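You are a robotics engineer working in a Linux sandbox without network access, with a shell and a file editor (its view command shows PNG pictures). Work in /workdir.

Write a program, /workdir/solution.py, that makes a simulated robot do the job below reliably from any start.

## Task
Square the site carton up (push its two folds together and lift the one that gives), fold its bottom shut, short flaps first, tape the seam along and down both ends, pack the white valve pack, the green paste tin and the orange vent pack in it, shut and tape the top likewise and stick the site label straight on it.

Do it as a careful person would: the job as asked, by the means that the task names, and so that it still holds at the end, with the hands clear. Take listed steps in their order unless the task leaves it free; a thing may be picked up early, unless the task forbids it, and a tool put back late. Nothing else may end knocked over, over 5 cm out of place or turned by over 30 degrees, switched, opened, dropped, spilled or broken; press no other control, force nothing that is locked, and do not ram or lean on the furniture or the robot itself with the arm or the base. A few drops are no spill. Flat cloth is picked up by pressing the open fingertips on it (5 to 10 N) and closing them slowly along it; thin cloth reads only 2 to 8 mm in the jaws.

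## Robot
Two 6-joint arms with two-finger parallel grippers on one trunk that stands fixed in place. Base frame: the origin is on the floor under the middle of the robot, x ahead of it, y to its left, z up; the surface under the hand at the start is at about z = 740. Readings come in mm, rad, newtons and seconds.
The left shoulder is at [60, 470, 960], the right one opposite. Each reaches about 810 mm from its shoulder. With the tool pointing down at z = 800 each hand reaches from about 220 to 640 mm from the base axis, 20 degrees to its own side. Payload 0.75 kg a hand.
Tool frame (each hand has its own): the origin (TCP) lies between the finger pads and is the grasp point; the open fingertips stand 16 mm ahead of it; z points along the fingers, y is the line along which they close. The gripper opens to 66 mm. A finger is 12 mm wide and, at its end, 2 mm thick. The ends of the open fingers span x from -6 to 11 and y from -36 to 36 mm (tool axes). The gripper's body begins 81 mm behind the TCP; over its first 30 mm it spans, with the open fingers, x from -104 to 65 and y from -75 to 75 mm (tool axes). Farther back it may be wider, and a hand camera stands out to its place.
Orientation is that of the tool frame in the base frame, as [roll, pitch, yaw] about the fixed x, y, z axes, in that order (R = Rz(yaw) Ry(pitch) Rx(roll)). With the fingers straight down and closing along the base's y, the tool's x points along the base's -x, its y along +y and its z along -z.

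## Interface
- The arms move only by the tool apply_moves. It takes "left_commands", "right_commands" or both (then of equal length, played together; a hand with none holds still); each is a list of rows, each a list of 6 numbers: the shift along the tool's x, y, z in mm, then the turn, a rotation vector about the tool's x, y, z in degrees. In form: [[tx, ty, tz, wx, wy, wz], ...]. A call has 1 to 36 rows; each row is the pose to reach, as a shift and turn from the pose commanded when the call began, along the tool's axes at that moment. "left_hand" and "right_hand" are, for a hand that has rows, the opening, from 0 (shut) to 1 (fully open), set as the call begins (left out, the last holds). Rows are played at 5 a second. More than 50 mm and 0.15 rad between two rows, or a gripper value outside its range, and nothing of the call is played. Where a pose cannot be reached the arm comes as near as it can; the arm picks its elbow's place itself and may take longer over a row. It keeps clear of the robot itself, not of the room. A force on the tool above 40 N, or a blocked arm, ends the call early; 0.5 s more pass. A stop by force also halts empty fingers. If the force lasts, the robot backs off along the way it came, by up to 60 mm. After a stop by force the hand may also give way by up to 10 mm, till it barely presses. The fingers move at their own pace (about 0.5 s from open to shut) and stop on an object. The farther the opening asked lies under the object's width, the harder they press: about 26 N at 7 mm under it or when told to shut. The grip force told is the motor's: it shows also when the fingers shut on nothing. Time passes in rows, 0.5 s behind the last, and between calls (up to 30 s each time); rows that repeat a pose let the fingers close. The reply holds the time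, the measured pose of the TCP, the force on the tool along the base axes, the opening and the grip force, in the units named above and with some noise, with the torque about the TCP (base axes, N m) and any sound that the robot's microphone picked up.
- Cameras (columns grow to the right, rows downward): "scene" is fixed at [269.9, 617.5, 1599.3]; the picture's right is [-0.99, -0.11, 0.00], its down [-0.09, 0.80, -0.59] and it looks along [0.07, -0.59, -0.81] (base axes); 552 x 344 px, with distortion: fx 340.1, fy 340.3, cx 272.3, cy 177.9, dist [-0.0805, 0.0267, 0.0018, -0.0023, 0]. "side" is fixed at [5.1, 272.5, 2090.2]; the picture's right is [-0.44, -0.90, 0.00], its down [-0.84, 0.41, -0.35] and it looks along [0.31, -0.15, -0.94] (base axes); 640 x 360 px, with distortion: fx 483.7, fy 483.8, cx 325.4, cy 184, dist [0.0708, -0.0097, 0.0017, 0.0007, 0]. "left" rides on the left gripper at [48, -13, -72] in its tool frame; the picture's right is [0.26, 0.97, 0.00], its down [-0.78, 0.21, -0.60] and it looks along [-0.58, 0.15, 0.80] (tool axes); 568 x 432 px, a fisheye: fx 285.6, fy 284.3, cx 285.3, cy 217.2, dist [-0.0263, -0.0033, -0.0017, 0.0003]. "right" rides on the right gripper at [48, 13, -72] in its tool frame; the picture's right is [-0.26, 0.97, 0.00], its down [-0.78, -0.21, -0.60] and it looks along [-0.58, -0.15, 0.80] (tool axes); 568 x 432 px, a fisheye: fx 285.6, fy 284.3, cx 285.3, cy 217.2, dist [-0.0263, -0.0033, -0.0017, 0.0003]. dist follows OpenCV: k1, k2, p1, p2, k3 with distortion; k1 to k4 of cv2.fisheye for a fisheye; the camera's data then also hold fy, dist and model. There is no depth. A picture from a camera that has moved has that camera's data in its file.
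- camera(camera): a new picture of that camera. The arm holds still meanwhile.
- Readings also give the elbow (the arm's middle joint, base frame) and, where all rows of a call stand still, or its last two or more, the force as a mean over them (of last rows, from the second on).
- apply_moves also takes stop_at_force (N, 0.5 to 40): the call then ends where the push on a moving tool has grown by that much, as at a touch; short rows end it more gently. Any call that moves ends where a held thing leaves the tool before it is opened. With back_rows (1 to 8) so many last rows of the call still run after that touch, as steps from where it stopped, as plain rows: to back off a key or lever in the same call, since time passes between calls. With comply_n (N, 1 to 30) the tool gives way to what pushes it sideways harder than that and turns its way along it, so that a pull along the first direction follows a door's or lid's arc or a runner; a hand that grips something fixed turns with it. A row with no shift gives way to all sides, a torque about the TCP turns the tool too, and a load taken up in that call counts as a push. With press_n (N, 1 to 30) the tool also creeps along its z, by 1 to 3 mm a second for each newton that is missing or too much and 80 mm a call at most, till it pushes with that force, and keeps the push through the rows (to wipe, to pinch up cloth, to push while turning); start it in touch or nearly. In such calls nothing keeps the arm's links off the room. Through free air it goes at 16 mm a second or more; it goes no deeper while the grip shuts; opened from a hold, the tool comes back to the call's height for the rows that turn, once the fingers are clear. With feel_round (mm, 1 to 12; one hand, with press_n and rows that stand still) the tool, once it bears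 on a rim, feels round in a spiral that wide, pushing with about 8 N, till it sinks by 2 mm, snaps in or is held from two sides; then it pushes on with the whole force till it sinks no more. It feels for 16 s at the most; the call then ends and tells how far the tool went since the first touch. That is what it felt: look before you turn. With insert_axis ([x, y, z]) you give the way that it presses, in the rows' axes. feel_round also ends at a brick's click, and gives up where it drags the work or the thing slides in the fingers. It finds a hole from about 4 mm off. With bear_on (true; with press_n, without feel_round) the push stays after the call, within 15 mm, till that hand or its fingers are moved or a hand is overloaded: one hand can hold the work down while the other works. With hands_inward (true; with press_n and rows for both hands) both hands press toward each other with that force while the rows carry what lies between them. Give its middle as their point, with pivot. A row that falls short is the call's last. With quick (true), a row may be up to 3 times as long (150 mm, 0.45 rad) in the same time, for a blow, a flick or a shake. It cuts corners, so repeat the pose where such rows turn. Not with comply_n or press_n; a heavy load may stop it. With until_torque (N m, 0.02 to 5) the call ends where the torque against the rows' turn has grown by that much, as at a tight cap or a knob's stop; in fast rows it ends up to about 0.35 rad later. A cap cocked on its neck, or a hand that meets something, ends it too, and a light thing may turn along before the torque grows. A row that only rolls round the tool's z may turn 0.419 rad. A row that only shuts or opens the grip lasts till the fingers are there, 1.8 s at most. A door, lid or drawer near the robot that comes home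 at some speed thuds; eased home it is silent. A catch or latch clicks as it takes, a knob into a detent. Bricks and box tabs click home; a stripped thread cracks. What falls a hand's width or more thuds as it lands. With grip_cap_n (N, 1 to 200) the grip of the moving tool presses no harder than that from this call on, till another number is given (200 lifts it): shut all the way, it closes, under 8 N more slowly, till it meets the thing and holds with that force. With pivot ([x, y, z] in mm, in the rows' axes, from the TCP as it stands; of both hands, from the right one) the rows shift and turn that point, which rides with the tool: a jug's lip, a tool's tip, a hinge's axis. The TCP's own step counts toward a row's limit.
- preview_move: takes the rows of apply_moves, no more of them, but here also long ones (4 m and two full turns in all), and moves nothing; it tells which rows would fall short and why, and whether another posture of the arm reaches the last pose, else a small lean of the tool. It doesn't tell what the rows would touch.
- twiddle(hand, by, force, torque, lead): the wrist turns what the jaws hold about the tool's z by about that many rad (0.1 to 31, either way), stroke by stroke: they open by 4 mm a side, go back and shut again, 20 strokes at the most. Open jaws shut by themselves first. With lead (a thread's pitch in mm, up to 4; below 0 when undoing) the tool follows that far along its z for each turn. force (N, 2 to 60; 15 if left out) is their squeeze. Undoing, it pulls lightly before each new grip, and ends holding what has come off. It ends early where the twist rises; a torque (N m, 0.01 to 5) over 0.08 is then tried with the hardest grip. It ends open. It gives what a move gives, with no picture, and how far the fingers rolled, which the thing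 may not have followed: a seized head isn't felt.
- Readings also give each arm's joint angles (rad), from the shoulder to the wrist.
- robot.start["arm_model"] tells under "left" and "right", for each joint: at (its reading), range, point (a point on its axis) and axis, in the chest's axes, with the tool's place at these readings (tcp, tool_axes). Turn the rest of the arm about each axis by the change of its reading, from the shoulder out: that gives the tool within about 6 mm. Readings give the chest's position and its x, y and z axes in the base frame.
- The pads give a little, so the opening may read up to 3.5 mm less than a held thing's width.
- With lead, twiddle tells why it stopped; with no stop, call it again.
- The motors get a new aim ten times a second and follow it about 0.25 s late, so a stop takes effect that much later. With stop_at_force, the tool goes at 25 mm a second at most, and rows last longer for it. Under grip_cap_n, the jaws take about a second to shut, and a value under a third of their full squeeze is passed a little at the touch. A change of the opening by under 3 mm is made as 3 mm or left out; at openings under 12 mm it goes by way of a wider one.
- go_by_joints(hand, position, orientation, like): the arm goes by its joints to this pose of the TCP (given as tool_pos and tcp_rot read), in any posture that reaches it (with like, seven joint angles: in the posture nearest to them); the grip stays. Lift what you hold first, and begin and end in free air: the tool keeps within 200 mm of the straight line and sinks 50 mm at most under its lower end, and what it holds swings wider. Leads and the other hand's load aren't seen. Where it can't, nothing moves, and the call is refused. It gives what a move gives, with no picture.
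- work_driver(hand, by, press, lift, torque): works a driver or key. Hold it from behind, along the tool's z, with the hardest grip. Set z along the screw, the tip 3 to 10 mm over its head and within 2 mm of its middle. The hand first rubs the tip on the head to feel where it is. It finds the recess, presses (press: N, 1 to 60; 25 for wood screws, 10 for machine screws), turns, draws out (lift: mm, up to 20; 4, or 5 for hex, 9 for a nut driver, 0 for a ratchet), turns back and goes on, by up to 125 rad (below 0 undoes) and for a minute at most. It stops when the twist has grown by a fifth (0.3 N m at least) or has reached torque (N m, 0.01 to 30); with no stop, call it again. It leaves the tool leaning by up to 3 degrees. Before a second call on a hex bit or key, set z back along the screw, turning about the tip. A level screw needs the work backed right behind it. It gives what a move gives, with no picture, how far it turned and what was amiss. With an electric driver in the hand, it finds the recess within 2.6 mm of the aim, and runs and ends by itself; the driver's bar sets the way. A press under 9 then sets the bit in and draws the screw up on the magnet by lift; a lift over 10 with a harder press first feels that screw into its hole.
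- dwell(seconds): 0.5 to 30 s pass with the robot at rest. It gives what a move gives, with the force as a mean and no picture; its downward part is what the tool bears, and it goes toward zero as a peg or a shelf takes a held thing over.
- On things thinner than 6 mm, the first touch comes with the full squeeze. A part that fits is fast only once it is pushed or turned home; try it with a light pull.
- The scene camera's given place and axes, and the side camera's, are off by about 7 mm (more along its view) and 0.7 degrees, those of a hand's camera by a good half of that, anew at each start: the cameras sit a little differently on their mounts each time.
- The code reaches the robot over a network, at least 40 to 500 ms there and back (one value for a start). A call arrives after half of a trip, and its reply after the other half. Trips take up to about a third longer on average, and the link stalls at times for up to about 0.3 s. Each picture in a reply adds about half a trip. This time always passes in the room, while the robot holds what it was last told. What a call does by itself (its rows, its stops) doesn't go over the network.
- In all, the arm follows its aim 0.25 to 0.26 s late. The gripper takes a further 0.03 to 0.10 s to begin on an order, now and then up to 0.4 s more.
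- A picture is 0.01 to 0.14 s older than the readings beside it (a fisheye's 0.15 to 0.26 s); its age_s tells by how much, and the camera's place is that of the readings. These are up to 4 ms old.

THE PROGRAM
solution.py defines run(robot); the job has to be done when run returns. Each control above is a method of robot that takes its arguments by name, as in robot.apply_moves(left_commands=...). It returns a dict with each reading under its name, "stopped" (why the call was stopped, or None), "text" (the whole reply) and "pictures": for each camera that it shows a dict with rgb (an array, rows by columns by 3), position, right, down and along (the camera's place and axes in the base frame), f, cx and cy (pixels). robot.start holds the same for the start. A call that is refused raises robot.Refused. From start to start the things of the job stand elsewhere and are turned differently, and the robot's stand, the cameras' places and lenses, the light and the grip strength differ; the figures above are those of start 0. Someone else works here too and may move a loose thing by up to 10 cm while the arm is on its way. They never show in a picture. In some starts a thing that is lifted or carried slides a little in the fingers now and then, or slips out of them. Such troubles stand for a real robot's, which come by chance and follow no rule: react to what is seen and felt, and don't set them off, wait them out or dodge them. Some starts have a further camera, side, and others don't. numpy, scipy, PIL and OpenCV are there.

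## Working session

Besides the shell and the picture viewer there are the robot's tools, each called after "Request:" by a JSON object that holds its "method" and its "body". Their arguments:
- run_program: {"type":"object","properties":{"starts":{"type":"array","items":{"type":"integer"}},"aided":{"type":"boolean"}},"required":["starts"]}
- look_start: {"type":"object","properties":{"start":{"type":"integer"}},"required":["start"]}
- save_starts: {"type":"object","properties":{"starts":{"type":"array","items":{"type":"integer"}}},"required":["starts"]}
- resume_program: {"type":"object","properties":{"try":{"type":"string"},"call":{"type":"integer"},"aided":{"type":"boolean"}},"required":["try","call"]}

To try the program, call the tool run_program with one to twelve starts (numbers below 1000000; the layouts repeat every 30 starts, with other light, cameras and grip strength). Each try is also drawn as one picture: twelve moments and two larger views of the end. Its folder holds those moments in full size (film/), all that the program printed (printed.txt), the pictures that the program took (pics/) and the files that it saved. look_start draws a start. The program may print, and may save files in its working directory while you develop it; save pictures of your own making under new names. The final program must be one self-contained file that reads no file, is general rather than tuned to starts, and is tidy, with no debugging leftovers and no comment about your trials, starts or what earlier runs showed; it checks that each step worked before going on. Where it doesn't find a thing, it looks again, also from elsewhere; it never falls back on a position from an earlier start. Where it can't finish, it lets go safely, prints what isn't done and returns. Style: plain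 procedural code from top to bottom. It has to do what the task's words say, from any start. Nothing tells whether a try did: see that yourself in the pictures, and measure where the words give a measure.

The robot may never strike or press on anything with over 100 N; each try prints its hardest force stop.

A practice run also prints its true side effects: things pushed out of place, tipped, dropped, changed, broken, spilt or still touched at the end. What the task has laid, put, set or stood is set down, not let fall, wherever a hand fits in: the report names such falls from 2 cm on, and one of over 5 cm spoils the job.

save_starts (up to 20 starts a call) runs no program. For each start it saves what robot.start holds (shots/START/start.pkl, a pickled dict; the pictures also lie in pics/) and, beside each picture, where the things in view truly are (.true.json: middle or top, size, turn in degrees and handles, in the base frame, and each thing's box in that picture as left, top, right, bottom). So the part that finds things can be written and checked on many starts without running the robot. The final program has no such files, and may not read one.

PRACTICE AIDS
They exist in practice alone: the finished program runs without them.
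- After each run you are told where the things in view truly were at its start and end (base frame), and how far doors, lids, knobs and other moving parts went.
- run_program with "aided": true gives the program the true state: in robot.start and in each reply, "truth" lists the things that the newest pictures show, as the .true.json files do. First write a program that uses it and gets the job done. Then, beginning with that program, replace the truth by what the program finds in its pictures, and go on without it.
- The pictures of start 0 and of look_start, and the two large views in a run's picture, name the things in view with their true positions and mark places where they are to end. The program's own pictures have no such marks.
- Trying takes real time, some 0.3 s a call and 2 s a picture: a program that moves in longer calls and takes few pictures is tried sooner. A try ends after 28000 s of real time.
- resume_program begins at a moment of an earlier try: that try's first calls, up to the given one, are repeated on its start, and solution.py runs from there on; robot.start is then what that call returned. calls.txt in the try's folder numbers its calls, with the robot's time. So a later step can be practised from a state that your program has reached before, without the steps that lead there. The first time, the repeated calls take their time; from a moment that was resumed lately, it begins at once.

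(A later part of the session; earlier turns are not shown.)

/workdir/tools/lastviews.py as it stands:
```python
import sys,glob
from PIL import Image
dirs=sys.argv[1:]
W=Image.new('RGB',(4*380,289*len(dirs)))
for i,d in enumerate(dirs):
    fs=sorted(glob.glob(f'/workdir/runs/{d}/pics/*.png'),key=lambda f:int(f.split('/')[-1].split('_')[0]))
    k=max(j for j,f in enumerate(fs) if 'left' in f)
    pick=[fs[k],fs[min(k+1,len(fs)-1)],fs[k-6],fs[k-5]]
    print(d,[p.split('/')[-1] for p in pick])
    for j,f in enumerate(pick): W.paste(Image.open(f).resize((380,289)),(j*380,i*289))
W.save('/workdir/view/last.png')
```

View /workdir/view/last.png

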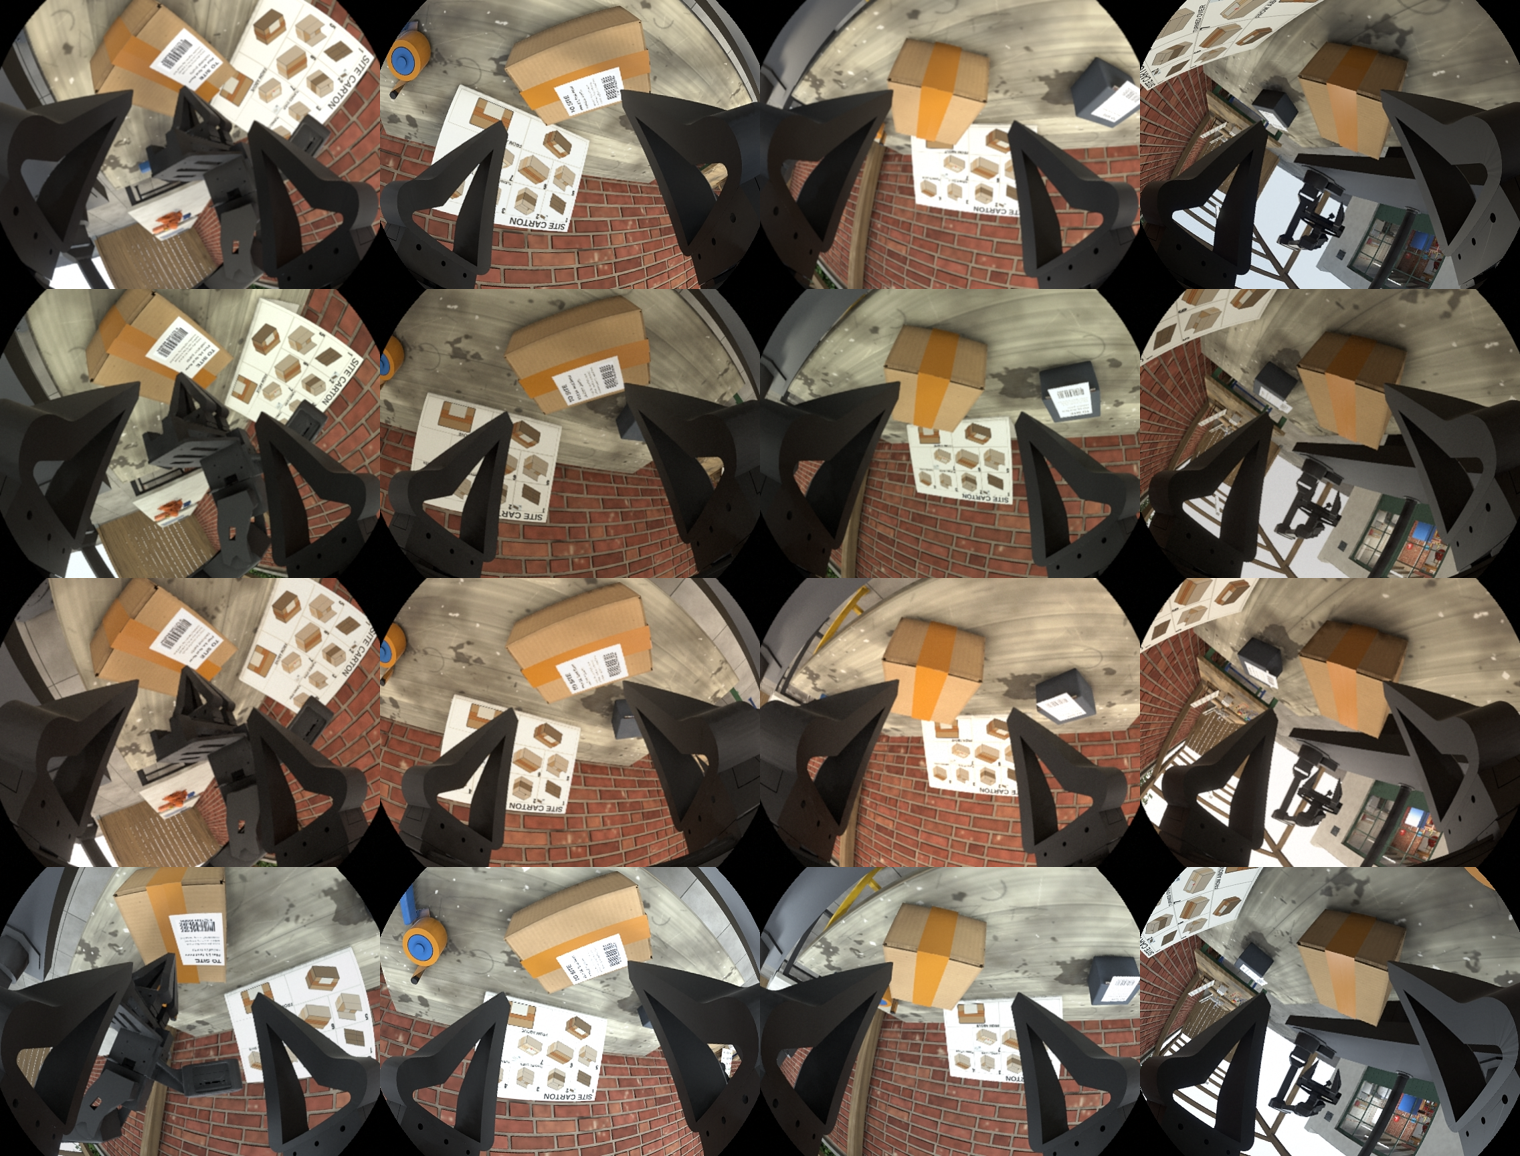

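```bash
cd /workdir && python3 tools/lastviews.py 112_start124 112_start125 112_start126 112_start127 && cp view/last.png view/last_a.png && python3 tools/lastviews.py 112_start128 112_start137 112_start147 112_start149 && cp view/last.png view/last_b.png
```

```text
112_start124 ['957_left.png', '961_right.png', '870_left.png', '873_right.png']
112_start125 ['889_left.png', '893_right.png', '809_left.png', '813_right.png']
112_start126 ['1048_left.png', '1052_right.png', '962_left.png', '965_right.png']
112_start127 ['911_left.png', '915_right.png', '823_left.png', '827_right.png']
112_start128 ['909_left.png', '913_right.png', '829_left.png', '833_right.png']
112_start137 ['920_left.png', '924_right.png', '838_left.png', '842_right.png']
112_start147 ['890_left.png', '894_right.png', '808_left.png', '812_right.png']
112_start149 ['1083_left.png', '1087_right.png', '1001_left.png', '1005_right.png']
```

View /workdir/view/last_a.png

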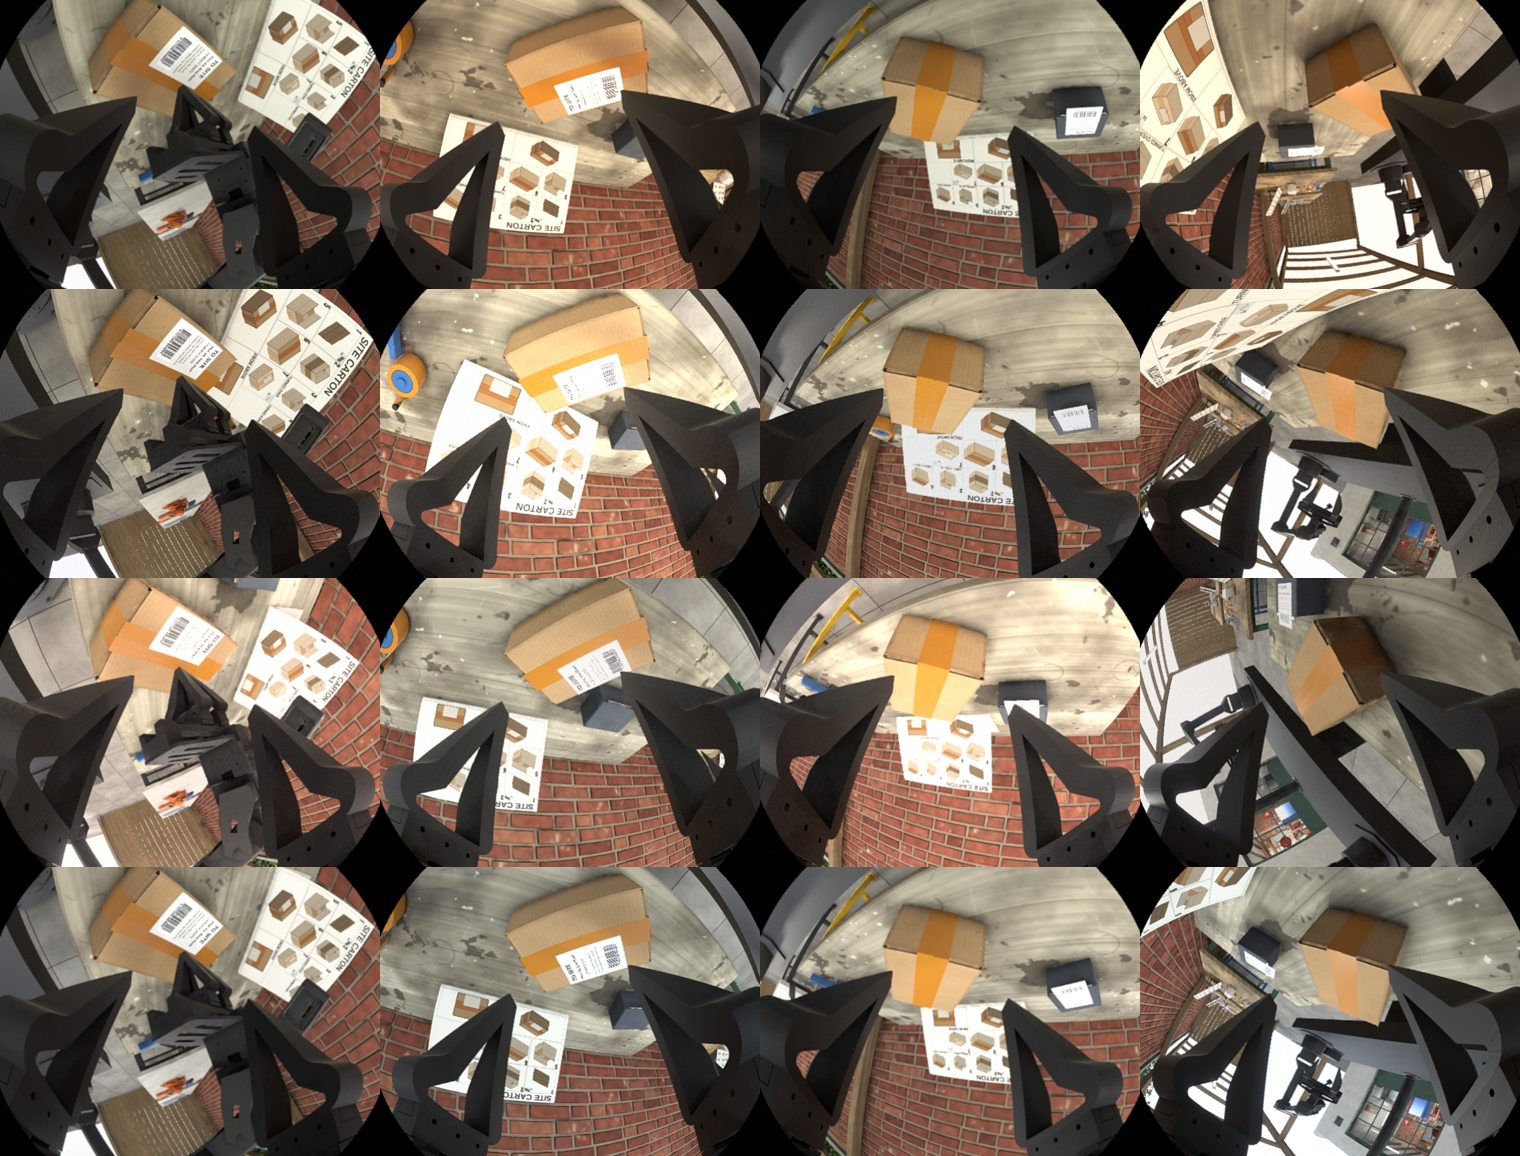

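View /workdir/view/last_b.png

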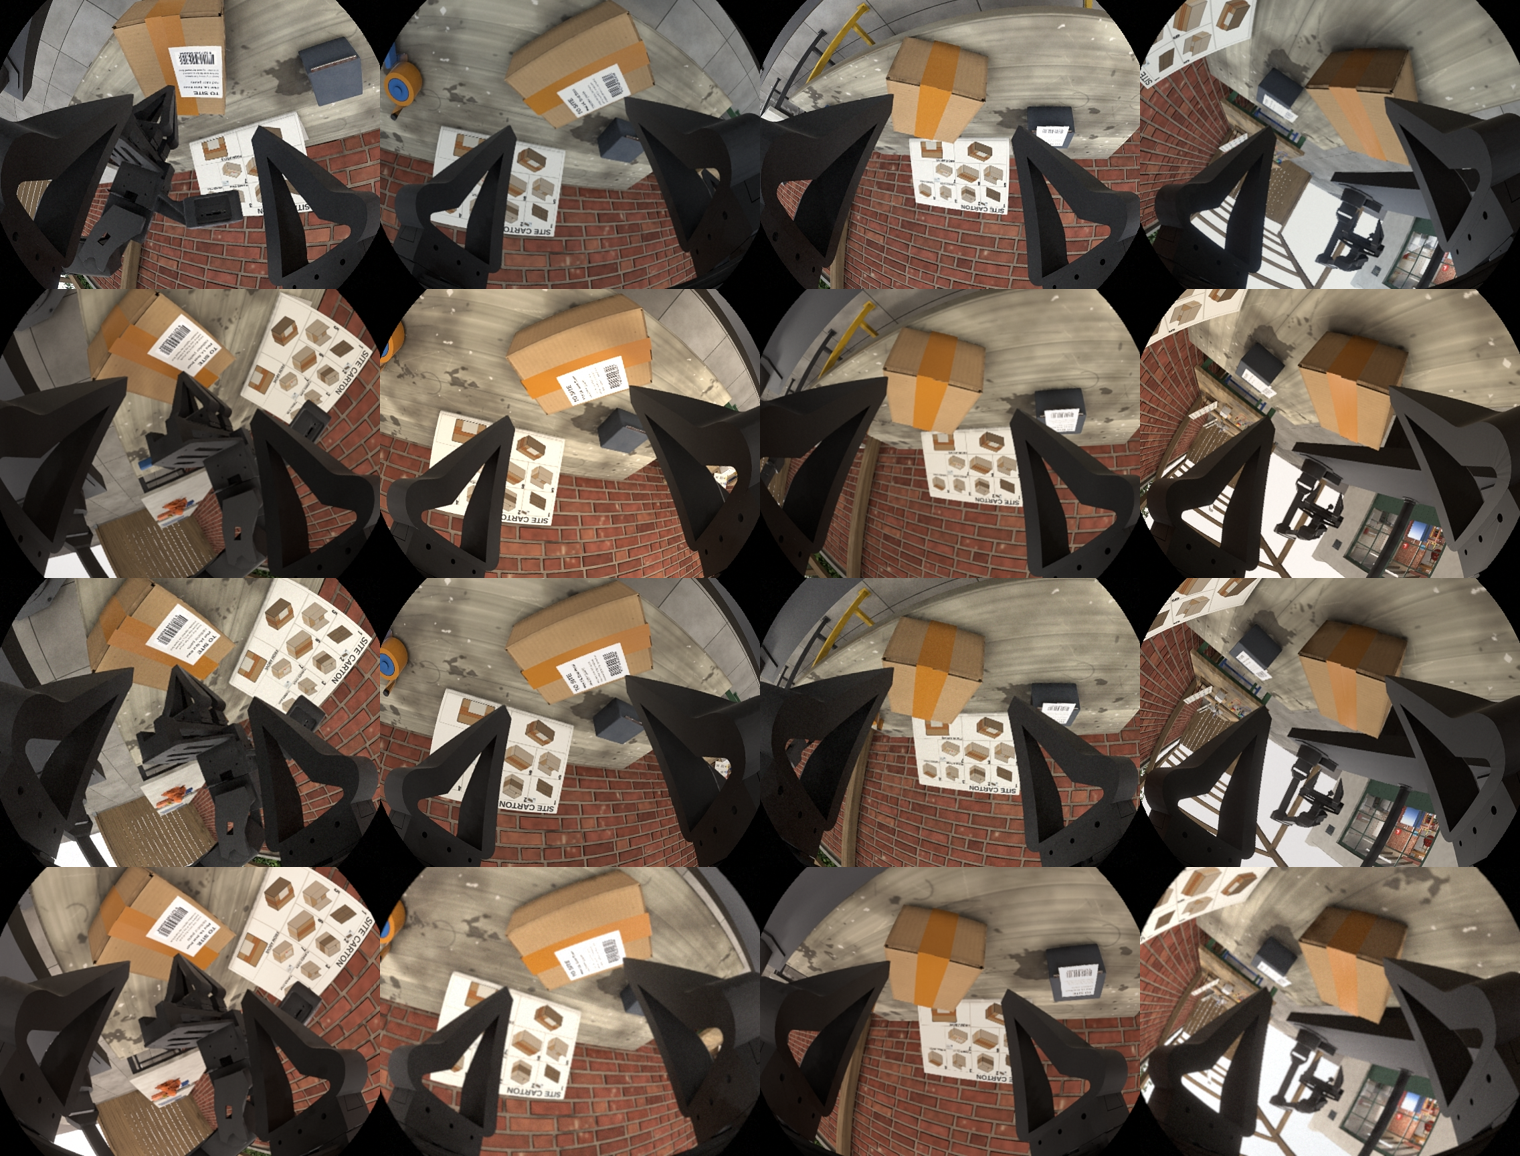

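```bash
cd /workdir && for s in 123 126; do echo == $s; cat runs/112_start$s/printed.txt | cut -c1-220; done; cat tools/calls.py; head -5 runs/112_start123/calls.txt | cut -c1-400
```

```text
== 123
Tape: 227 mm along the seam, and down the ends 50 mm and 50 mm
Mishap: stopped in row 5 (right hand): the held thing left the tool; the commanded pose is now the measured one
Mishap: stopped in row 5 (right hand): the held thing left the tool; the commanded pose is now the measured one
Tape: 227 mm along the seam, and down the ends 50 mm and 50 mm
Label: 1.0 degrees askew
The carton is packed, taped and labelled.
== 126
Tape: 227 mm along the seam, and down the ends 50 mm and 50 mm
Mishap: stopped in row 8 (left hand): the held thing left the tool; the commanded pose is now the measured one
Mishap: stopped in row 5 (right hand): the held thing left the tool; the commanded pose is now the measured one
Tape: 227 mm along the seam, and down the ends 50 mm and 50 mm
Label: 1.6 degrees askew
The carton is packed, taped and labelled.
import glob,os,sys
d='/workdir/runs/'+sys.argv[1]; a,b=map(int,sys.argv[2:4])
pics=sorted((os.path.basename(p)[:-4] for p in glob.glob(d+'/pics/*.png') if not os.path.basename(p).startswith('000')),key=lambda n:int(n.split('_')[0]))
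k=0
for l in (l.split() for l in open(d+'/calls.txt')):
    s=f'{l[0]} {l[1]} {l[3][:2]}'
    if l[-1]=='camera': s+=' '+pics[k]; k+=1
    if a<=int(l[0])<=b: print(s,end=' | ')
1 3.8 s apply_moves
2 8.7 s apply_moves
3 9.8 s dwell
4 10.0 s camera
5 14.2 s apply_moves
```

```bash
cd /workdir && cat src/l_pack.py
```

```text
# ---------------------------------------------------------------- packing

def plan_taking(name, T):
    return choose(lambda heading: rate_grip(R, name, T, packing_grip(name, heading)), product(headings(name)))


def seen_inside(name):
    """Whether a look into the open carton from above shows a good in it."""
    K = S["carton"]["K"]
    views = first_sight(R, (aimed(R, at(K, [0, 15, -HEIGHT / 2]), away * turn(heading * Z) @ turn(slope * Y) @ X, roll)
                            for away, slope, heading, roll in product((300, 340), (84, 76), (35, 10, 60), (0, 30, -30))))
    score = spot(THINGS[name][:1], views, K[:3, 3], np.full(2, 130), list(yaw_of(K) + np.arange(-90, 90, 15)),
                 lambda points: (np.abs(at(inv(K), points)[..., :2]) < [95, 60]).all(2))[0][0]
    return score > 0.17


def check_swing():
    """Look whether the valve pack, which is held off its middle, has swung down in the right hand's jaws."""
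    def hanging(p):
        return inv(taken @ turned(pose(p[:3]), TIP, p[3] * Y))

    check_hold()
    _, name, taken = S["in hand"]
    if name == "valve pack":
        views = [look(R)]
        tries = [fit(lambda p: shape(name, tool(R) @ hanging(p)), [0, 0, 0, angle], [5, 2, 5, 8], views, CARTON, 12, 5)
                 for angle in range(0, 121, 15)]
        numbers, share, _ = best_fit(tries)
        if numbers[3] > 20 and share > tries[0][1] + 0.2:
            carry(R, good_balls(name, hanging(numbers)), 1.0)
            raise Trouble(f"the {name} has swung down in the fingers")


def pack(name):
    """Bring a good within the right hand's reach, and set it on the carton's floor."""
    def handy(T):
        return plan_taking(name, T)[0] > 14

    if name in S["packed"]:
        return
    S["work"] = plan_packing(MOVABLE)
    place_carton(lambda K: 99 if np.hypot(*(K - S["work"])[:2, 3]) < 15 and abs(yaw_of(K) - yaw_of(S["work"])) < 6 else 0)
    for _ in range(5):
        rating, (heading,) = plan_taking(name, see(name))
        if rating > 6:
            break
        if not (move_good(name, handy) or shove_good(name) or move_good(name, handy, -6)):
            raise Trouble(f"the {name} cannot be brought within reach")
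    take_good(R, name, packing_grip(name, heading))
    box = S["carton"]
    inward, outward = stowing(box["K"], name, 38 * (sind(box["upper"][NEAR]) - sind(box["upper"][FAR])))
    travel(R, inward[0], then=inward, speed=150)
    settle(R, inward[0])
    check_swing()
    width = opening(R)
    follow({R: inward[1:3]}, 60)
    settle(R, inward[2])
    check_swing()
    follow({R: inward[3:4]}, 40)
    if opening(R) > width + 0.7:
        raise Trouble(f"the {name} has caught on the carton")
    follow({R: inward[4:]}, 25, push={R: -1.5 * Z})
    check_hold()
    release()
    del S["room"][name]
    S["packed"].add(name)
    follow({R: outward}, 60)
    if not seen_inside(name):
        S["doubts"].append(f"the {name} was let go in the carton but not seen there")


# ---------------------------------------------------------------- the label

def check_label():
    """Measure how the label lies on the carton's top."""
    views = [view for hand in SIDE for view in peer(hand, at(S["carton"]["K"], HEIGHT / 2 * Z), 320)]
    K = note_carton(fit_carton(S["carton"], views)[0])["K"]
    place, share, _ = fit(lambda p: [part(K @ placed(*p, HEIGHT / 2), (114, 76, 1), "white")],
                          [0, 32, 0], [20, 20, 10], views, CARTON, 20)
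    print(f"Label: {place[2]:.1f} degrees askew")
    if share < 0.4 or abs(place[2]) > 6:
        S["doubts"].append("the label was not seen to lie straight on the carton")


def stick_label():
    """Peel the label off the feeder, lay it on the carton's top beside the seam and dab it down."""
    K = place_carton(lambda K: plan_label(K)[0])["K"]
    see("feeder", (L,))
    (skew,) = plan_label(K)[1]
    travel(L, peeling(skew)[0], width=24)
    settle(L, peeling(skew)[0], 1)
    follow({L: peeling(skew)[1:2]}, 30)
    settle(L, peeling(skew)[1], 1)
    set_grip(L, 0, 4, grip_cap_n=200)
    follow({L: peeling(skew)[2:]}, 30)
    if stains([look(L)], at(S["at"]["feeder"], grid([-20, -30, 75], 5 * X, 5 * Y, 15, 13)), "white").mean() > 0.6:
        raise Trouble("the label has stayed on the feeder")
    carry(L, lattice([0, 15, 25], [-35, 0, 35], [30, 70, 110], 10))
    travel(L, laying(K, -28, 80, skew), speed=130)
    settle(L, laying(K, -28, 80, skew))
    follow({L: [laying(K, x, height, skew) for x, height in ((-28, 50), (-36, 35), (-42, 18), (-44, 6))]}, 25)
    carry(L)

    def dab(x, y, rise=0.0):
        return K @ tip_at([x, 34 + y, HEIGHT / 2 + 1 + rise], axes([0, 0.2, -1], x=-Y))

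    press_down(R, dab(25, 0), 6, 0)
    set_grip(L, 7)
    follow({L: [laying(K, -74, 6, skew)]}, 20)
    follow({L: [laying(K, -104, 30, skew)]}, 40)
    travel(L, PARKED, width=66)
    for x, y in ((0, 0), (-38, 0), (-42, 24), (0, 26), (42, 24), (42, -24), (0, -26), (-42, -24)):
        ease_off(R, 14)
        follow({R: [dab(x, y, 14)]}, 80)
        follow({R: [dab(x, y)]}, 40, push={R: 0 * Z})
        bear({R: -8 * Z})
    ease_off(R, 60)
    check_label()
```

```bash
cd /workdir && cat src/i_goods.py; cat src/z_run.py
```

```text
# ---------------------------------------------------------------- handling the goods and the gun

BENCH_LENGTH = 1300.0
SQUEEZE = {"valve pack": 16, "paste tin": 10, "vent pack": 10}  # N


def on_bench(balls, inset):
    from_front, from_left = balls[:, 0] - S["edge"], S["left edge"] - balls[:, 1]
    return min(from_front.min(), from_left.min(), BENCH_LENGTH - from_left.max()) > inset


def good_balls(name, T):
    return outline(shape(name, T)[:1], 20)


def spread_for(name):
    return min(66, size_of(name)[1] + 17)


def rate_grip(hand, name, T, grip):
    """How well a hand takes a good that stands at T."""
    return margin(hand, [backed(T @ grip, 60), T @ grip, shifted(T @ grip, 30 * Z)], ("bench", name), spread_for(name))


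def grips_for(name, T, tightest=3):
    """The hands and grips that can take a good at T; awkward ones only if no plain one has room."""
    slide, rated = {"valve pack": 22, "paste tin": 6, "vent pack": 9}[name], []
    for depth, roll, along in product((15, 11), (0, 10, -10), (0, slide, -slide)):
        for lean, hand, heading in product((0, 24, 12, 36, 48), (L, R), headings(name)):
            grip = good_grip(name, heading, lean, along, roll, depth)
            rated.append((rate_grip(hand, name, T, grip) - abs(roll) / 3 + (depth - 15) / 2, hand, grip))
        if sum(rating > 12 for rating, hand, _ in rated if hand == L) > 3:
            break
    least = max(min(12, max(rating for rating, hand, _ in rated if hand == L) - 4), tightest)
    return sum(([(hand, grip) for rating, h, grip in rated if h == hand and rating > least][:12] for hand in SIDE), [])


def take_good(hand, name, grip):
    """Pick a good up, where it has just been seen. Returns the tool's pose in its frame."""
    travel(other(hand), PARKED)
    travel(hand, backed(S["at"][name] @ grip, 60), width=spread_for(name))
    if not still_there(name, hand):
        raise Trouble(f"the {name} is no longer where it was")
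    T = S["at"][name] @ grip
    follow({hand: [backed(T, 25), T]}, 50)
    settle(hand, T, 3)
    if np.abs(set_grip(hand, 0, 8, grip_cap_n=SQUEEZE[name]) + 1 - np.array(size_of(name)[1:])).min() > 5:
        raise Trouble(f"the {name} was not caught squarely")
    taken = inv(S["at"][name]) @ tool(hand)
    taken = taken @ pose((inv(taken) @ grip)[1, 3] * Y)
    del S["room"][name]
    carry(hand, good_balls(name, inv(taken)), 1.0)
    S["in hand"] = (hand, name, taken)
    follow({hand: [shifted(T, 30 * Z)]}, 50)
    return taken


def check_hold():
    hand, name, _ = S["in hand"]
    if opening(hand) < 12:
        raise Trouble(f"the {name} has slipped out of the fingers")


def release():
    """Open the hand that holds a thing, which is then where the hand has brought it."""
    hand, name, taken = S.pop("in hand")
    T = tool(hand) @ inv(taken)
    set_grip(hand, 54 if name == "tape gun" else spread_for(name), grip_cap_n=200)
    carry(hand)
    note(name, placed(*T[:2, 3], yaw_of(T)))


def set_down(place):
    """Lower the thing in the hand onto the bench, and lift the hand off."""
    hand, _, taken = S["in hand"]
    T = place @ taken
    check_hold()
    follow({hand: [shifted(T, 8 * Z)]}, 50)
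    if (tool(hand) - T)[2, 3] < 14:
        follow({hand: [shifted(T, -1 * Z)]}, 20, push={hand: -1.5 * Z})
    release()
    follow({hand: [shifted(T, 65 * Z)]}, 70)
    set_grip(hand, 66, 1)


def set_back():
    """Return the good in the hand to where it stood; on an arc, so that it lies flat even if it has swung down."""
    hand, name, taken = S["in hand"]
    T = S["at"][name] @ taken
    behind = unit((S["at"][name][:3, 3] - at(T, TIP)) * [1, 1, 0])
    way = [shifted(T, back * behind + rise * Z) for back, rise in ((66, 70), (66, 42), (40, 39), (18, 31), (0, 18))]
    if margin(hand, way, ("bench",)) < 0:
        way = [shifted(T, 70 * Z), way[-1]]
    travel(hand, way[0], speed=130)
    follow({hand: way[1:]}, 40)
    set_down(S["at"][name])


def move_good(name, suits, tightest=3):
    """Take a good to the nearest free place that suits. False if no hand can do so at present."""
    T, things = S["at"][name], room(("bench", "stand", name))
    grips = grips_for(name, T, tightest)
    spots = sorted(product(np.arange(S["edge"] + 40, 620, 20), range(-120, 560, 20)),
                   key=lambda p: np.hypot(*(p - T[:2, 3])))
    for (x, y), spin in product(spots, (0, 25, -25, 50, -50, 75, -75, 100, -100, 125, -125)) if grips else ():
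        place = placed(x, y, yaw_of(T) + spin)
        balls = good_balls(name, place)
        if on_bench(balls, 10) and distance(balls, things) > 30 and suits(place):
            rating, (hand, grip) = choose(lambda hand, grip: rate_grip(hand, name, place, grip), grips, 10)
            if rating >= 10:
                travel(hand, shifted(place @ take_good(hand, name, grip), 30 * Z), speed=130)
                set_down(place)
                return True
    return False


def plan_shove(name, point, way, by):
    """A hand and its poses to push a thing some mm along a way with shut fingers, from a point on its side on."""
    def poses(heading, lean, spin):
        start = tip_at(point - 24 * way, turn(heading * Z) @ axes([sind(lean), 0, -cosd(lean)], x=-X) @ turn(spin * Z))
        return [backed(start, 70), start, shifted(start, (by + 18) * way), shifted(start, by * way)]

    def rate(hand, *option):
        return worst((lambda: margin(hand, poses(*option)[:2], ("bench",), 0),
                      lambda: margin(hand, poses(*option)[1:], ("bench", name), 0)))

    rating, (hand, *option) = choose(rate, product(SIDE, range(-90, 91, 30), (20, 35, 48), (0, 90, -90)), 7)
    return rating, hand, poses(*option)


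def shove(name, hand, poses):
    travel(hand, poses[0], then=poses, width=0)
    settle(hand, poses[0])
    follow({hand: poses[1:]}, 30)
    note(name, shifted(S["at"][name], (poses[-1] - poses[1])[:3, 3]))
    withdraw(hand, 70, 40)
    set_grip(hand, 66, 1)


def shove_good(name):
    """Push a good that stands too tight to be gripped out into the open. False if that cannot be done."""
    T, things = S["at"][name], room(("bench", "stand", name))
    keep = min(4, distance(good_balls(name, T), things) - 3)
    for by, side in product((30, 55, 80, 110), range(0, 360, 30 if is_round(name) else 90)):
        way = T[:3, :3] @ turn(side * Z) @ X
        places = [shifted(T, d * way) for d in np.linspace(0, by, 7)]
        swept = np.vstack([good_balls(name, place) for place in places])
        if on_bench(swept, 0) and distance(swept, things) > keep:
            rating, *plan = plan_shove(name, T[:3, 3] - size_of(name)[side // 90 % 2] / 2 * way + 12 * Z, way, by)
            if rating > 2 and any(rate_grip(hand, name, places[-1], grip) > 10
                                  for hand, grip in grips_for(name, places[-1])):
                shove(name, *plan)
                return True
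    return False


def make_room(zones):
    """Move the goods and the gun out of some blocks. Returns the goods that have to stay in them."""
    def clear(name, T, by):
        return distance(good_balls(name, T), zones) > by

    for _ in range(9):
        blocking = [name for name in GOODS if not clear(name, S["at"][name], 0)]
        for name in blocking:
            see(name)
            if clear(name, S["at"][name], 0) or move_good(name, lambda T: clear(name, T, 15)):
                break
        else:
            if not any(shove_good(name) for name in blocking if not grips_for(name, S["at"][name])):
                break
    G = S["at"]["tape gun"]
    if distance(moved(G, GUN_BALLS), zones) < 0 or rate_gun(G, GUN_GRIP) < 10:
        take_gun()
        places = product(np.arange(S["edge"] + 130, 600, 25), range(-720, -440, 25), (15, 25, 5))
        places = sorted(places, key=lambda p: np.hypot(*(p[:2] - G[:2, 3])) + abs(p[2] - 15))
        lay_gun([placed(*p) for p in places], lambda T: min(distance(moved(T, GUN_BALLS), zones) + 5, rate_gun(T, GUN_GRIP)))
    return set(blocking)


def rate_gun(G, grip):
    return margin(R, [shifted(G @ grip, rise * Z) for rise in (0, 70)], ("bench", "tape gun"), 54)


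def askew(skew):
    G = S["at"]["tape gun"]
    return turned(G, at(G, GUN_GRIP[:3, 3]), skew * Z)


def plan_gun():
    return choose(lambda slant, skew: rate_gun(askew(skew), gun_grip(slant)), product((45, 39, 33), (0, 5, -5, 9, -9)), 8)


def by_the_tail(G, sense, lean, stride, unlean):
    """The hand's way from the end of the lying gun's handle up to where the gun hangs, a stride nearer to its nose."""
    foot = placed(*at(G, [-115, -18, 29])[:2], yaw_of(G))
    arc = [(share * stride, z, lean) for share, z in ((0, 23), (0, 110), (0, 193), (0.37, 240), (0.82, 272), (1, 325))]
    return [foot @ pose([x, 0, z], axes([sind(a), 0, -cosd(a)], y=sense * np.sign(G[2, 2]) * Y))
            for x, z, a in arc + [(stride, 325, lean - unlean)]]


def dangling(A, B, laps):
    """The hand's way between two poses with the gun hanging from it: the line of its jaws stays level."""
    spin = wrap(yaw_of(B @ spun(90 * Z)) - yaw_of(A @ spun(90 * Z))) + 360 * laps
    poses = [between(A, turned(B, B[:3, 3], -spin * Z), t) for t in np.linspace(0, 1, 9)]
    return [turned(T, T[:3, 3], spin * k / 8 * Z) for k, T in enumerate(poses)]


def plan_trailing(G):
    """A hand and its ways to lift the gun by the tail, carry it and trail it down, if possible where it can be taken."""
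    things, skip = room(("bench", "stand", "tape gun")), ("bench", "tape gun")

    def ways(hand, T, sense, strides, unlean):
        options = [by_the_tail(T, sense, *manner, unlean) for manner in product((0, 15, -15, 30, -30, 42, -42), strides)]
        return [way for way in options if margin(hand, way, skip, 54) > 3][:4]

    ups = {(hand, sense): ways(hand, G, sense, (150, 60, 220), 0) for hand, sense in product((R, L), (1, -1))}
    spots = sorted(product(np.arange(S["edge"] + 130, 620, 50), range(-660, -330, 60)),
                   key=lambda p: np.hypot(*(p - S["gun rest"][:2, 3])))
    handy = [T for T in around(S["gun rest"])[:12:2] + [placed(*p, yaw) for yaw in (15, 45, 70) for p in spots]
             if rate_gun(T, GUN_GRIP) > 12]
    halfway = [placed(*p, yaw_of(G) + spin) for spin in (90, -90, 180) for p in spots]
    for place, (hand, sense) in product(handy + halfway + [placed(x, -60, 15) for x in (560, 480)], ups):
        if ups[hand, sense] and on_bench(moved(place, GUN_BALLS[7:]), 10) and distance(moved(place, GUN_BALLS), things) > 15:
            for down, up, laps in product(ways(hand, place, sense, (150,), 25), ups[hand, sense], (0, 1, -1)):
                across = dangling(up[-1], down[-1], laps)
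                hanging = np.vstack([moved(pose(T[:3, 3]), lattice([0], [0], [-130, -240], 65)) for T in across])
                if margin(hand, across, skip, 54) > 3 and distance(hanging, things) > 0:
                    return hand, up, across, down[::-1], place
    return None


def trail_gun(hand, up, across, down, place):
    """Lift a gun that lies badly by the end of its handle, so that it swings down, and trail it onto its proper face."""
    travel(hand, shifted(up[0], 70 * Z), then=up + down, width=54)
    follow({hand: up[:1]}, 50)
    settle(hand, up[0])
    if abs(set_grip(hand, 0, 8, grip_cap_n=10) - 22) > 4:
        raise Trouble("the tape gun's handle was missed")
    carry(hand, np.zeros((0, 4)), 4.0)
    follow({hand: up[1:]}, 60)
    follow({hand: across[1:]}, 80)
    set_grip(hand, 0, 8, grip_cap_n=200)  # held firmly, the gun leans with the hand, and does not come down on end
    follow({hand: down[1:]}, 50)
    set_grip(hand, 54, grip_cap_n=200)
    carry(hand)
    note("tape gun", place)
    withdraw(hand, 0, 70)


def draw_gun(G):
    """Press on the top of the gun's roll and draw it into the open; a gun that stands on edge is tipped over by that."""
    lies, things = abs(G[2, 2]) > 0.5, room(("bench", "stand", "tape gun", "leaflet"))
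    top = at(G, [34, 8, 29]) + (25 if lies else 55) * Z
    inward = unit(([S["edge"] + 180, -480, 0] - top) * [1, 1, 0])
    if lies:
        pulls = [by * turn(aside * Z) @ inward for by in (140, 90, 50) for aside in (0, 30, -30, 60, -60)]
    else:
        pulls = sorted((75 * G[:3, 2], -75 * G[:3, 2]), key=lambda pull: -pull @ inward)

    def poses(pull, hand, tilt):
        way = unit((top - SHOULDER[hand][:3, 3]) * [1, 1, 0])
        T = tip_at(top + 8 * unit(pull) + 5 * sind(tilt) * Z, axes(way * sind(tilt) - Z * cosd(tilt), x=-way))
        return [shifted(T, 40 * Z), T, shifted(T, pull / 2), shifted(T, pull)]

    def rate(pull, hand, tilt):
        balls = moved(shifted(G, pull), GUN_BALLS)
        return worst((lambda: distance(balls, things) if on_bench(balls[7:], 0) else -99,
                      lambda: margin(hand, poses(pull, hand, tilt), ("bench", "tape gun"), 24)))

    rating, (pull, hand, tilt) = choose(rate, product(pulls, (R, L), (20, 35, 48)), 10)
    if rating < 0:
        raise Trouble("the tape gun lies where it cannot be taken")
    above, on, *drawn = poses(pull, hand, tilt)
    travel(hand, above, then=drawn, width=24)
    follow({hand: [on]}, 40, push={hand: 0 * Z})
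    bear({hand: -8 * Z})
    follow({hand: drawn[:1]}, 40, push={hand: -8 * Z})
    follow({hand: drawn[1:]}, 40, push={hand: -8 * Z})
    ease_off(hand, 50)


def recover_gun():
    """Find the gun where it has fallen, and lay it so that it is out of the way and can be taken as before."""
    for needed in (8, 8, 8, 4, 0, 0, -4):
        G = search("tape gun")
        if G[2, 2] > 0.5 and plan_gun()[0] >= needed:
            S["fallen"].remove("tape gun")
            if np.hypot(*(G - S["gun rest"])[:2, 3]) > 60:
                take_gun()
                lay_gun(around(S["gun rest"]))
            return
        plan = abs(G[2, 2]) > 0.5 and plan_trailing(G)
        if plan:
            trail_gun(*plan)
        else:
            draw_gun(G)
    raise Trouble("the tape gun could not be laid right")


def take_gun():
    """Pick the gun up by its handle; where the wrist needs it, the hand comes askew and the jaws turn the gun."""
    upturned = see("tape gun", (R,))[2, 2] < 0.5
    rating, (slant, skew) = plan_gun()
    if upturned or rating < -8:
        S["fallen"].add("tape gun")
        raise Trouble("the tape gun cannot be gripped as it lies")
    travel(R, shifted(askew(skew) @ gun_grip(slant), 70 * Z), width=54)
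    if not still_there("tape gun", R):
        raise Trouble("the tape gun is no longer where it was")
    T = askew(skew) @ gun_grip(slant)
    follow({R: [shifted(T, 35 * Z), T]}, 50)
    settle(R, T, 1)
    if abs(set_grip(R, 0, 5, grip_cap_n=200) - 22) > 4:
        raise Trouble("the tape gun's handle was missed")
    del S["room"]["tape gun"]
    S["gun slant"], views = slant, [look(R)]
    S["gun parallax"] = fit(lambda p: shape("tape gun", tool(R) @ pose(p) @ inv(gun_grip(slant))),
                            [0, 0, 0], [5, 5, 5], views, (), 20, 8)[0]
    hold_gun(gun_grip(51))
    follow({R: [shifted(T, 70 * Z)]}, 40)


def hold_gun(taken):
    S["in hand"] = (R, "tape gun", taken)
    carry(R, moved(inv(taken), GUN_BALLS), 4.0, at(inv(taken), [15, -5, 29]), at(inv(taken), ROLLER))


def see_held_gun():
    """Find how the gun lies in the jaws, which it turns in under its own weight.

    False if it has slid too far to work with."""
    check_hold()
    taken, views = S["in hand"][2], [look(R)]

    def varied(p):
        return shifted(turned(taken, taken[:3, 3], p[3:]), p[:3])

    def best(guesses, spread):
        tries = [fit(lambda p: shape("tape gun", tool(R) @ pose(S["gun parallax"]) @ inv(varied(p))),
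                     [along, 0, out, 0, droop, 0], spread, views, (), 20, 8) for along, out, droop in guesses]
        return max(tries, key=lambda t: t[1] - 0.002 * np.linalg.norm(t[0]))[:2]

    near = best(((0, 0, 0), (0, 0, 8), (0, 0, -8), (-12, 0, -8), (12, 0, 0)), [4, 0.5, 1.5, 1.5, 6, 0.7])
    far = best(product((-24, -8, 8), (0, 14), (-25, -10, 5, 20)), [8, 0.5, 6, 1.5, 8, 0.7])
    numbers, share = far if far[1] > max(near[1] + 0.12, 0.48) else near
    if share > 0.4:
        hold_gun(varied(numbers))
    off = gap(gun_grip(51), S["in hand"][2])
    return abs(off[2]) < 8 and abs(off[4]) < 14


def rate_rest(T):
    """How well the gun can lie at a place and be taken from there."""
    balls = moved(T, GUN_BALLS)
    return worst((lambda: 99 if on_bench(balls[7:], 25) and on_bench(balls, -25) else -99,
                  lambda: distance(balls, room(("bench", "stand", "tape gun"))),
                  lambda: rate_gun(T, gun_grip(S["gun slant"]))))


def lay_gun(places, suits=lambda T: 99):
    """Lay the gun down at the first of some places that has room and suits."""
    _, (place,) = choose(lambda T: worst((lambda: rate_rest(T), lambda: suits(T))), [(T,) for T in places], 18)
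    travel(R, shifted(place @ gun_grip(S["gun slant"]), 70 * Z), speed=120)
    see_held_gun()
    S["gun rest"] = place
    S["in hand"] = (R, "tape gun", pose(S["in hand"][2][:3, 3], gun_grip(S["gun slant"])[:3, :3]))
    set_down(place)


def around(T):
    """Places close to one, the closest first."""
    options = sorted(product((0, 14, -14, 24), (0, -14, 14), (0, 6, -6, 12, -12)),
                     key=lambda d: np.hypot(*d[:2]) + 2 * abs(d[2]))
    return [placed(T[0, 3] + dx, T[1, 3] + dy, yaw_of(T) + spin) for dx, dy, spin in options]


# ---------------------------------------------------------------- the job

def put_gun_back():
    if "tape gun" in S["fallen"] or np.abs(gap(S["at"]["tape gun"], S["gun home"])).max() > 20:
        take_gun()
        lay_gun(around(S["gun home"]))


def park():
    for hand in SIDE:
        travel(hand, PARKED, width=66)


STEPS = (("look the bench over", take_stock),
         ("make room", prepare_squaring),
         ("square the carton up", square_up),
         ("stand it up", stand_up),
         ("fold its bottom shut", lambda: shut_end(138)),
         ("tape the bottom", lambda: tape_shut("bottom", 138)),
         ("turn it over", turn_over),
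         *((f"pack the {name}", lambda name=name: pack(name)) for name in GOODS),
         ("fold its top shut", lambda: shut_end(130)),
         ("tape the top", lambda: tape_shut("top", 130)),
         ("stick the label on", stick_label),
         ("put the tape gun back", put_gun_back),
         ("clear the hands", park))


def lift_clear(hand):
    """Take a hand away from what it touches: straight up out of the carton, or else back along its fingers."""
    T = tool(hand)
    inside = "carton" in S and (np.abs(at(inv(S["carton"]["K"]) @ T, TIP)) < [105, 70, 50]).all()
    withdraw(hand, *((0, 170) if inside else (70, 60)), 50)


def let_go():
    """After a mishap: stop pushing, put down what is still held, and take both hands clear."""
    if any(S["push"][hand].any() for hand in SIDE):
        bear({hand: 0 * Z for hand in SIDE})
    take_readings(S["robot"].dwell(seconds=1.5))
    for hand in SIDE:
        trust_reading(hand)
    holder, name, taken = S.get("in hand", (None, None, None))
    if holder and opening(holder) < 12:
        del S["in hand"]
        S["at"][name] = placed(*(tool(holder) @ inv(taken))[:2, 3], 0)
        S["fallen"].add(name)
        holder = None
    for hand in SIDE:
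        if hand != holder:
            carry(hand)
            set_grip(hand, min(66, opening(hand) + 24), grip_cap_n=200)
            if np.abs(joints(hand) - PARKED).max() > 0.1:
                lift_clear(hand)
    if holder:
        withdraw(holder, 0, 170 if name in GOODS and "carton" in S else 40)
        if name in GOODS:
            set_back()
        else:
            lay_gun(around(S["at"][name]))
    park()


def gather():
    """Find again what has slipped out of a hand. A gun that cannot be laid right is left, so that other steps can go on."""
    for name in sorted(S["fallen"] & set(GOODS)):
        if "carton" in S and see_carton(S["carton"]) and seen_inside(name):
            S["packed"].add(name)
        else:
            search(name)
        S["fallen"].remove(name)
    if "tape gun" in S["fallen"] and S.setdefault("gun tries", 0) < 3:
        S["gun tries"] += 1
        recover_gun()
        S["gun tries"] = 0


def attempt(step):
    """Do a step; after a mishap, free the hands and begin it anew from what is then seen."""
    for S["mishaps"] in range(6):
        try:
            gather()
            return step()
        except (Trouble, S["robot"].Refused) as trouble:
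            print("Mishap:", trouble)
            for _ in range(3):
                try:
                    let_go()
                    break
                except (Trouble, S["robot"].Refused) as further:
                    print("While letting go:", further)
    raise Trouble("too many mishaps")


def run(robot):
    begin(robot)
    for k, (name, step) in enumerate(STEPS):
        try:
            attempt(step)
        except Trouble:
            print("Not done:", "; ".join(name for name, _ in STEPS[k:]))
            return
    print("Not done for certain: " + "; ".join(S["doubts"]) if S["doubts"] else "The carton is packed, taped and labelled.")
```

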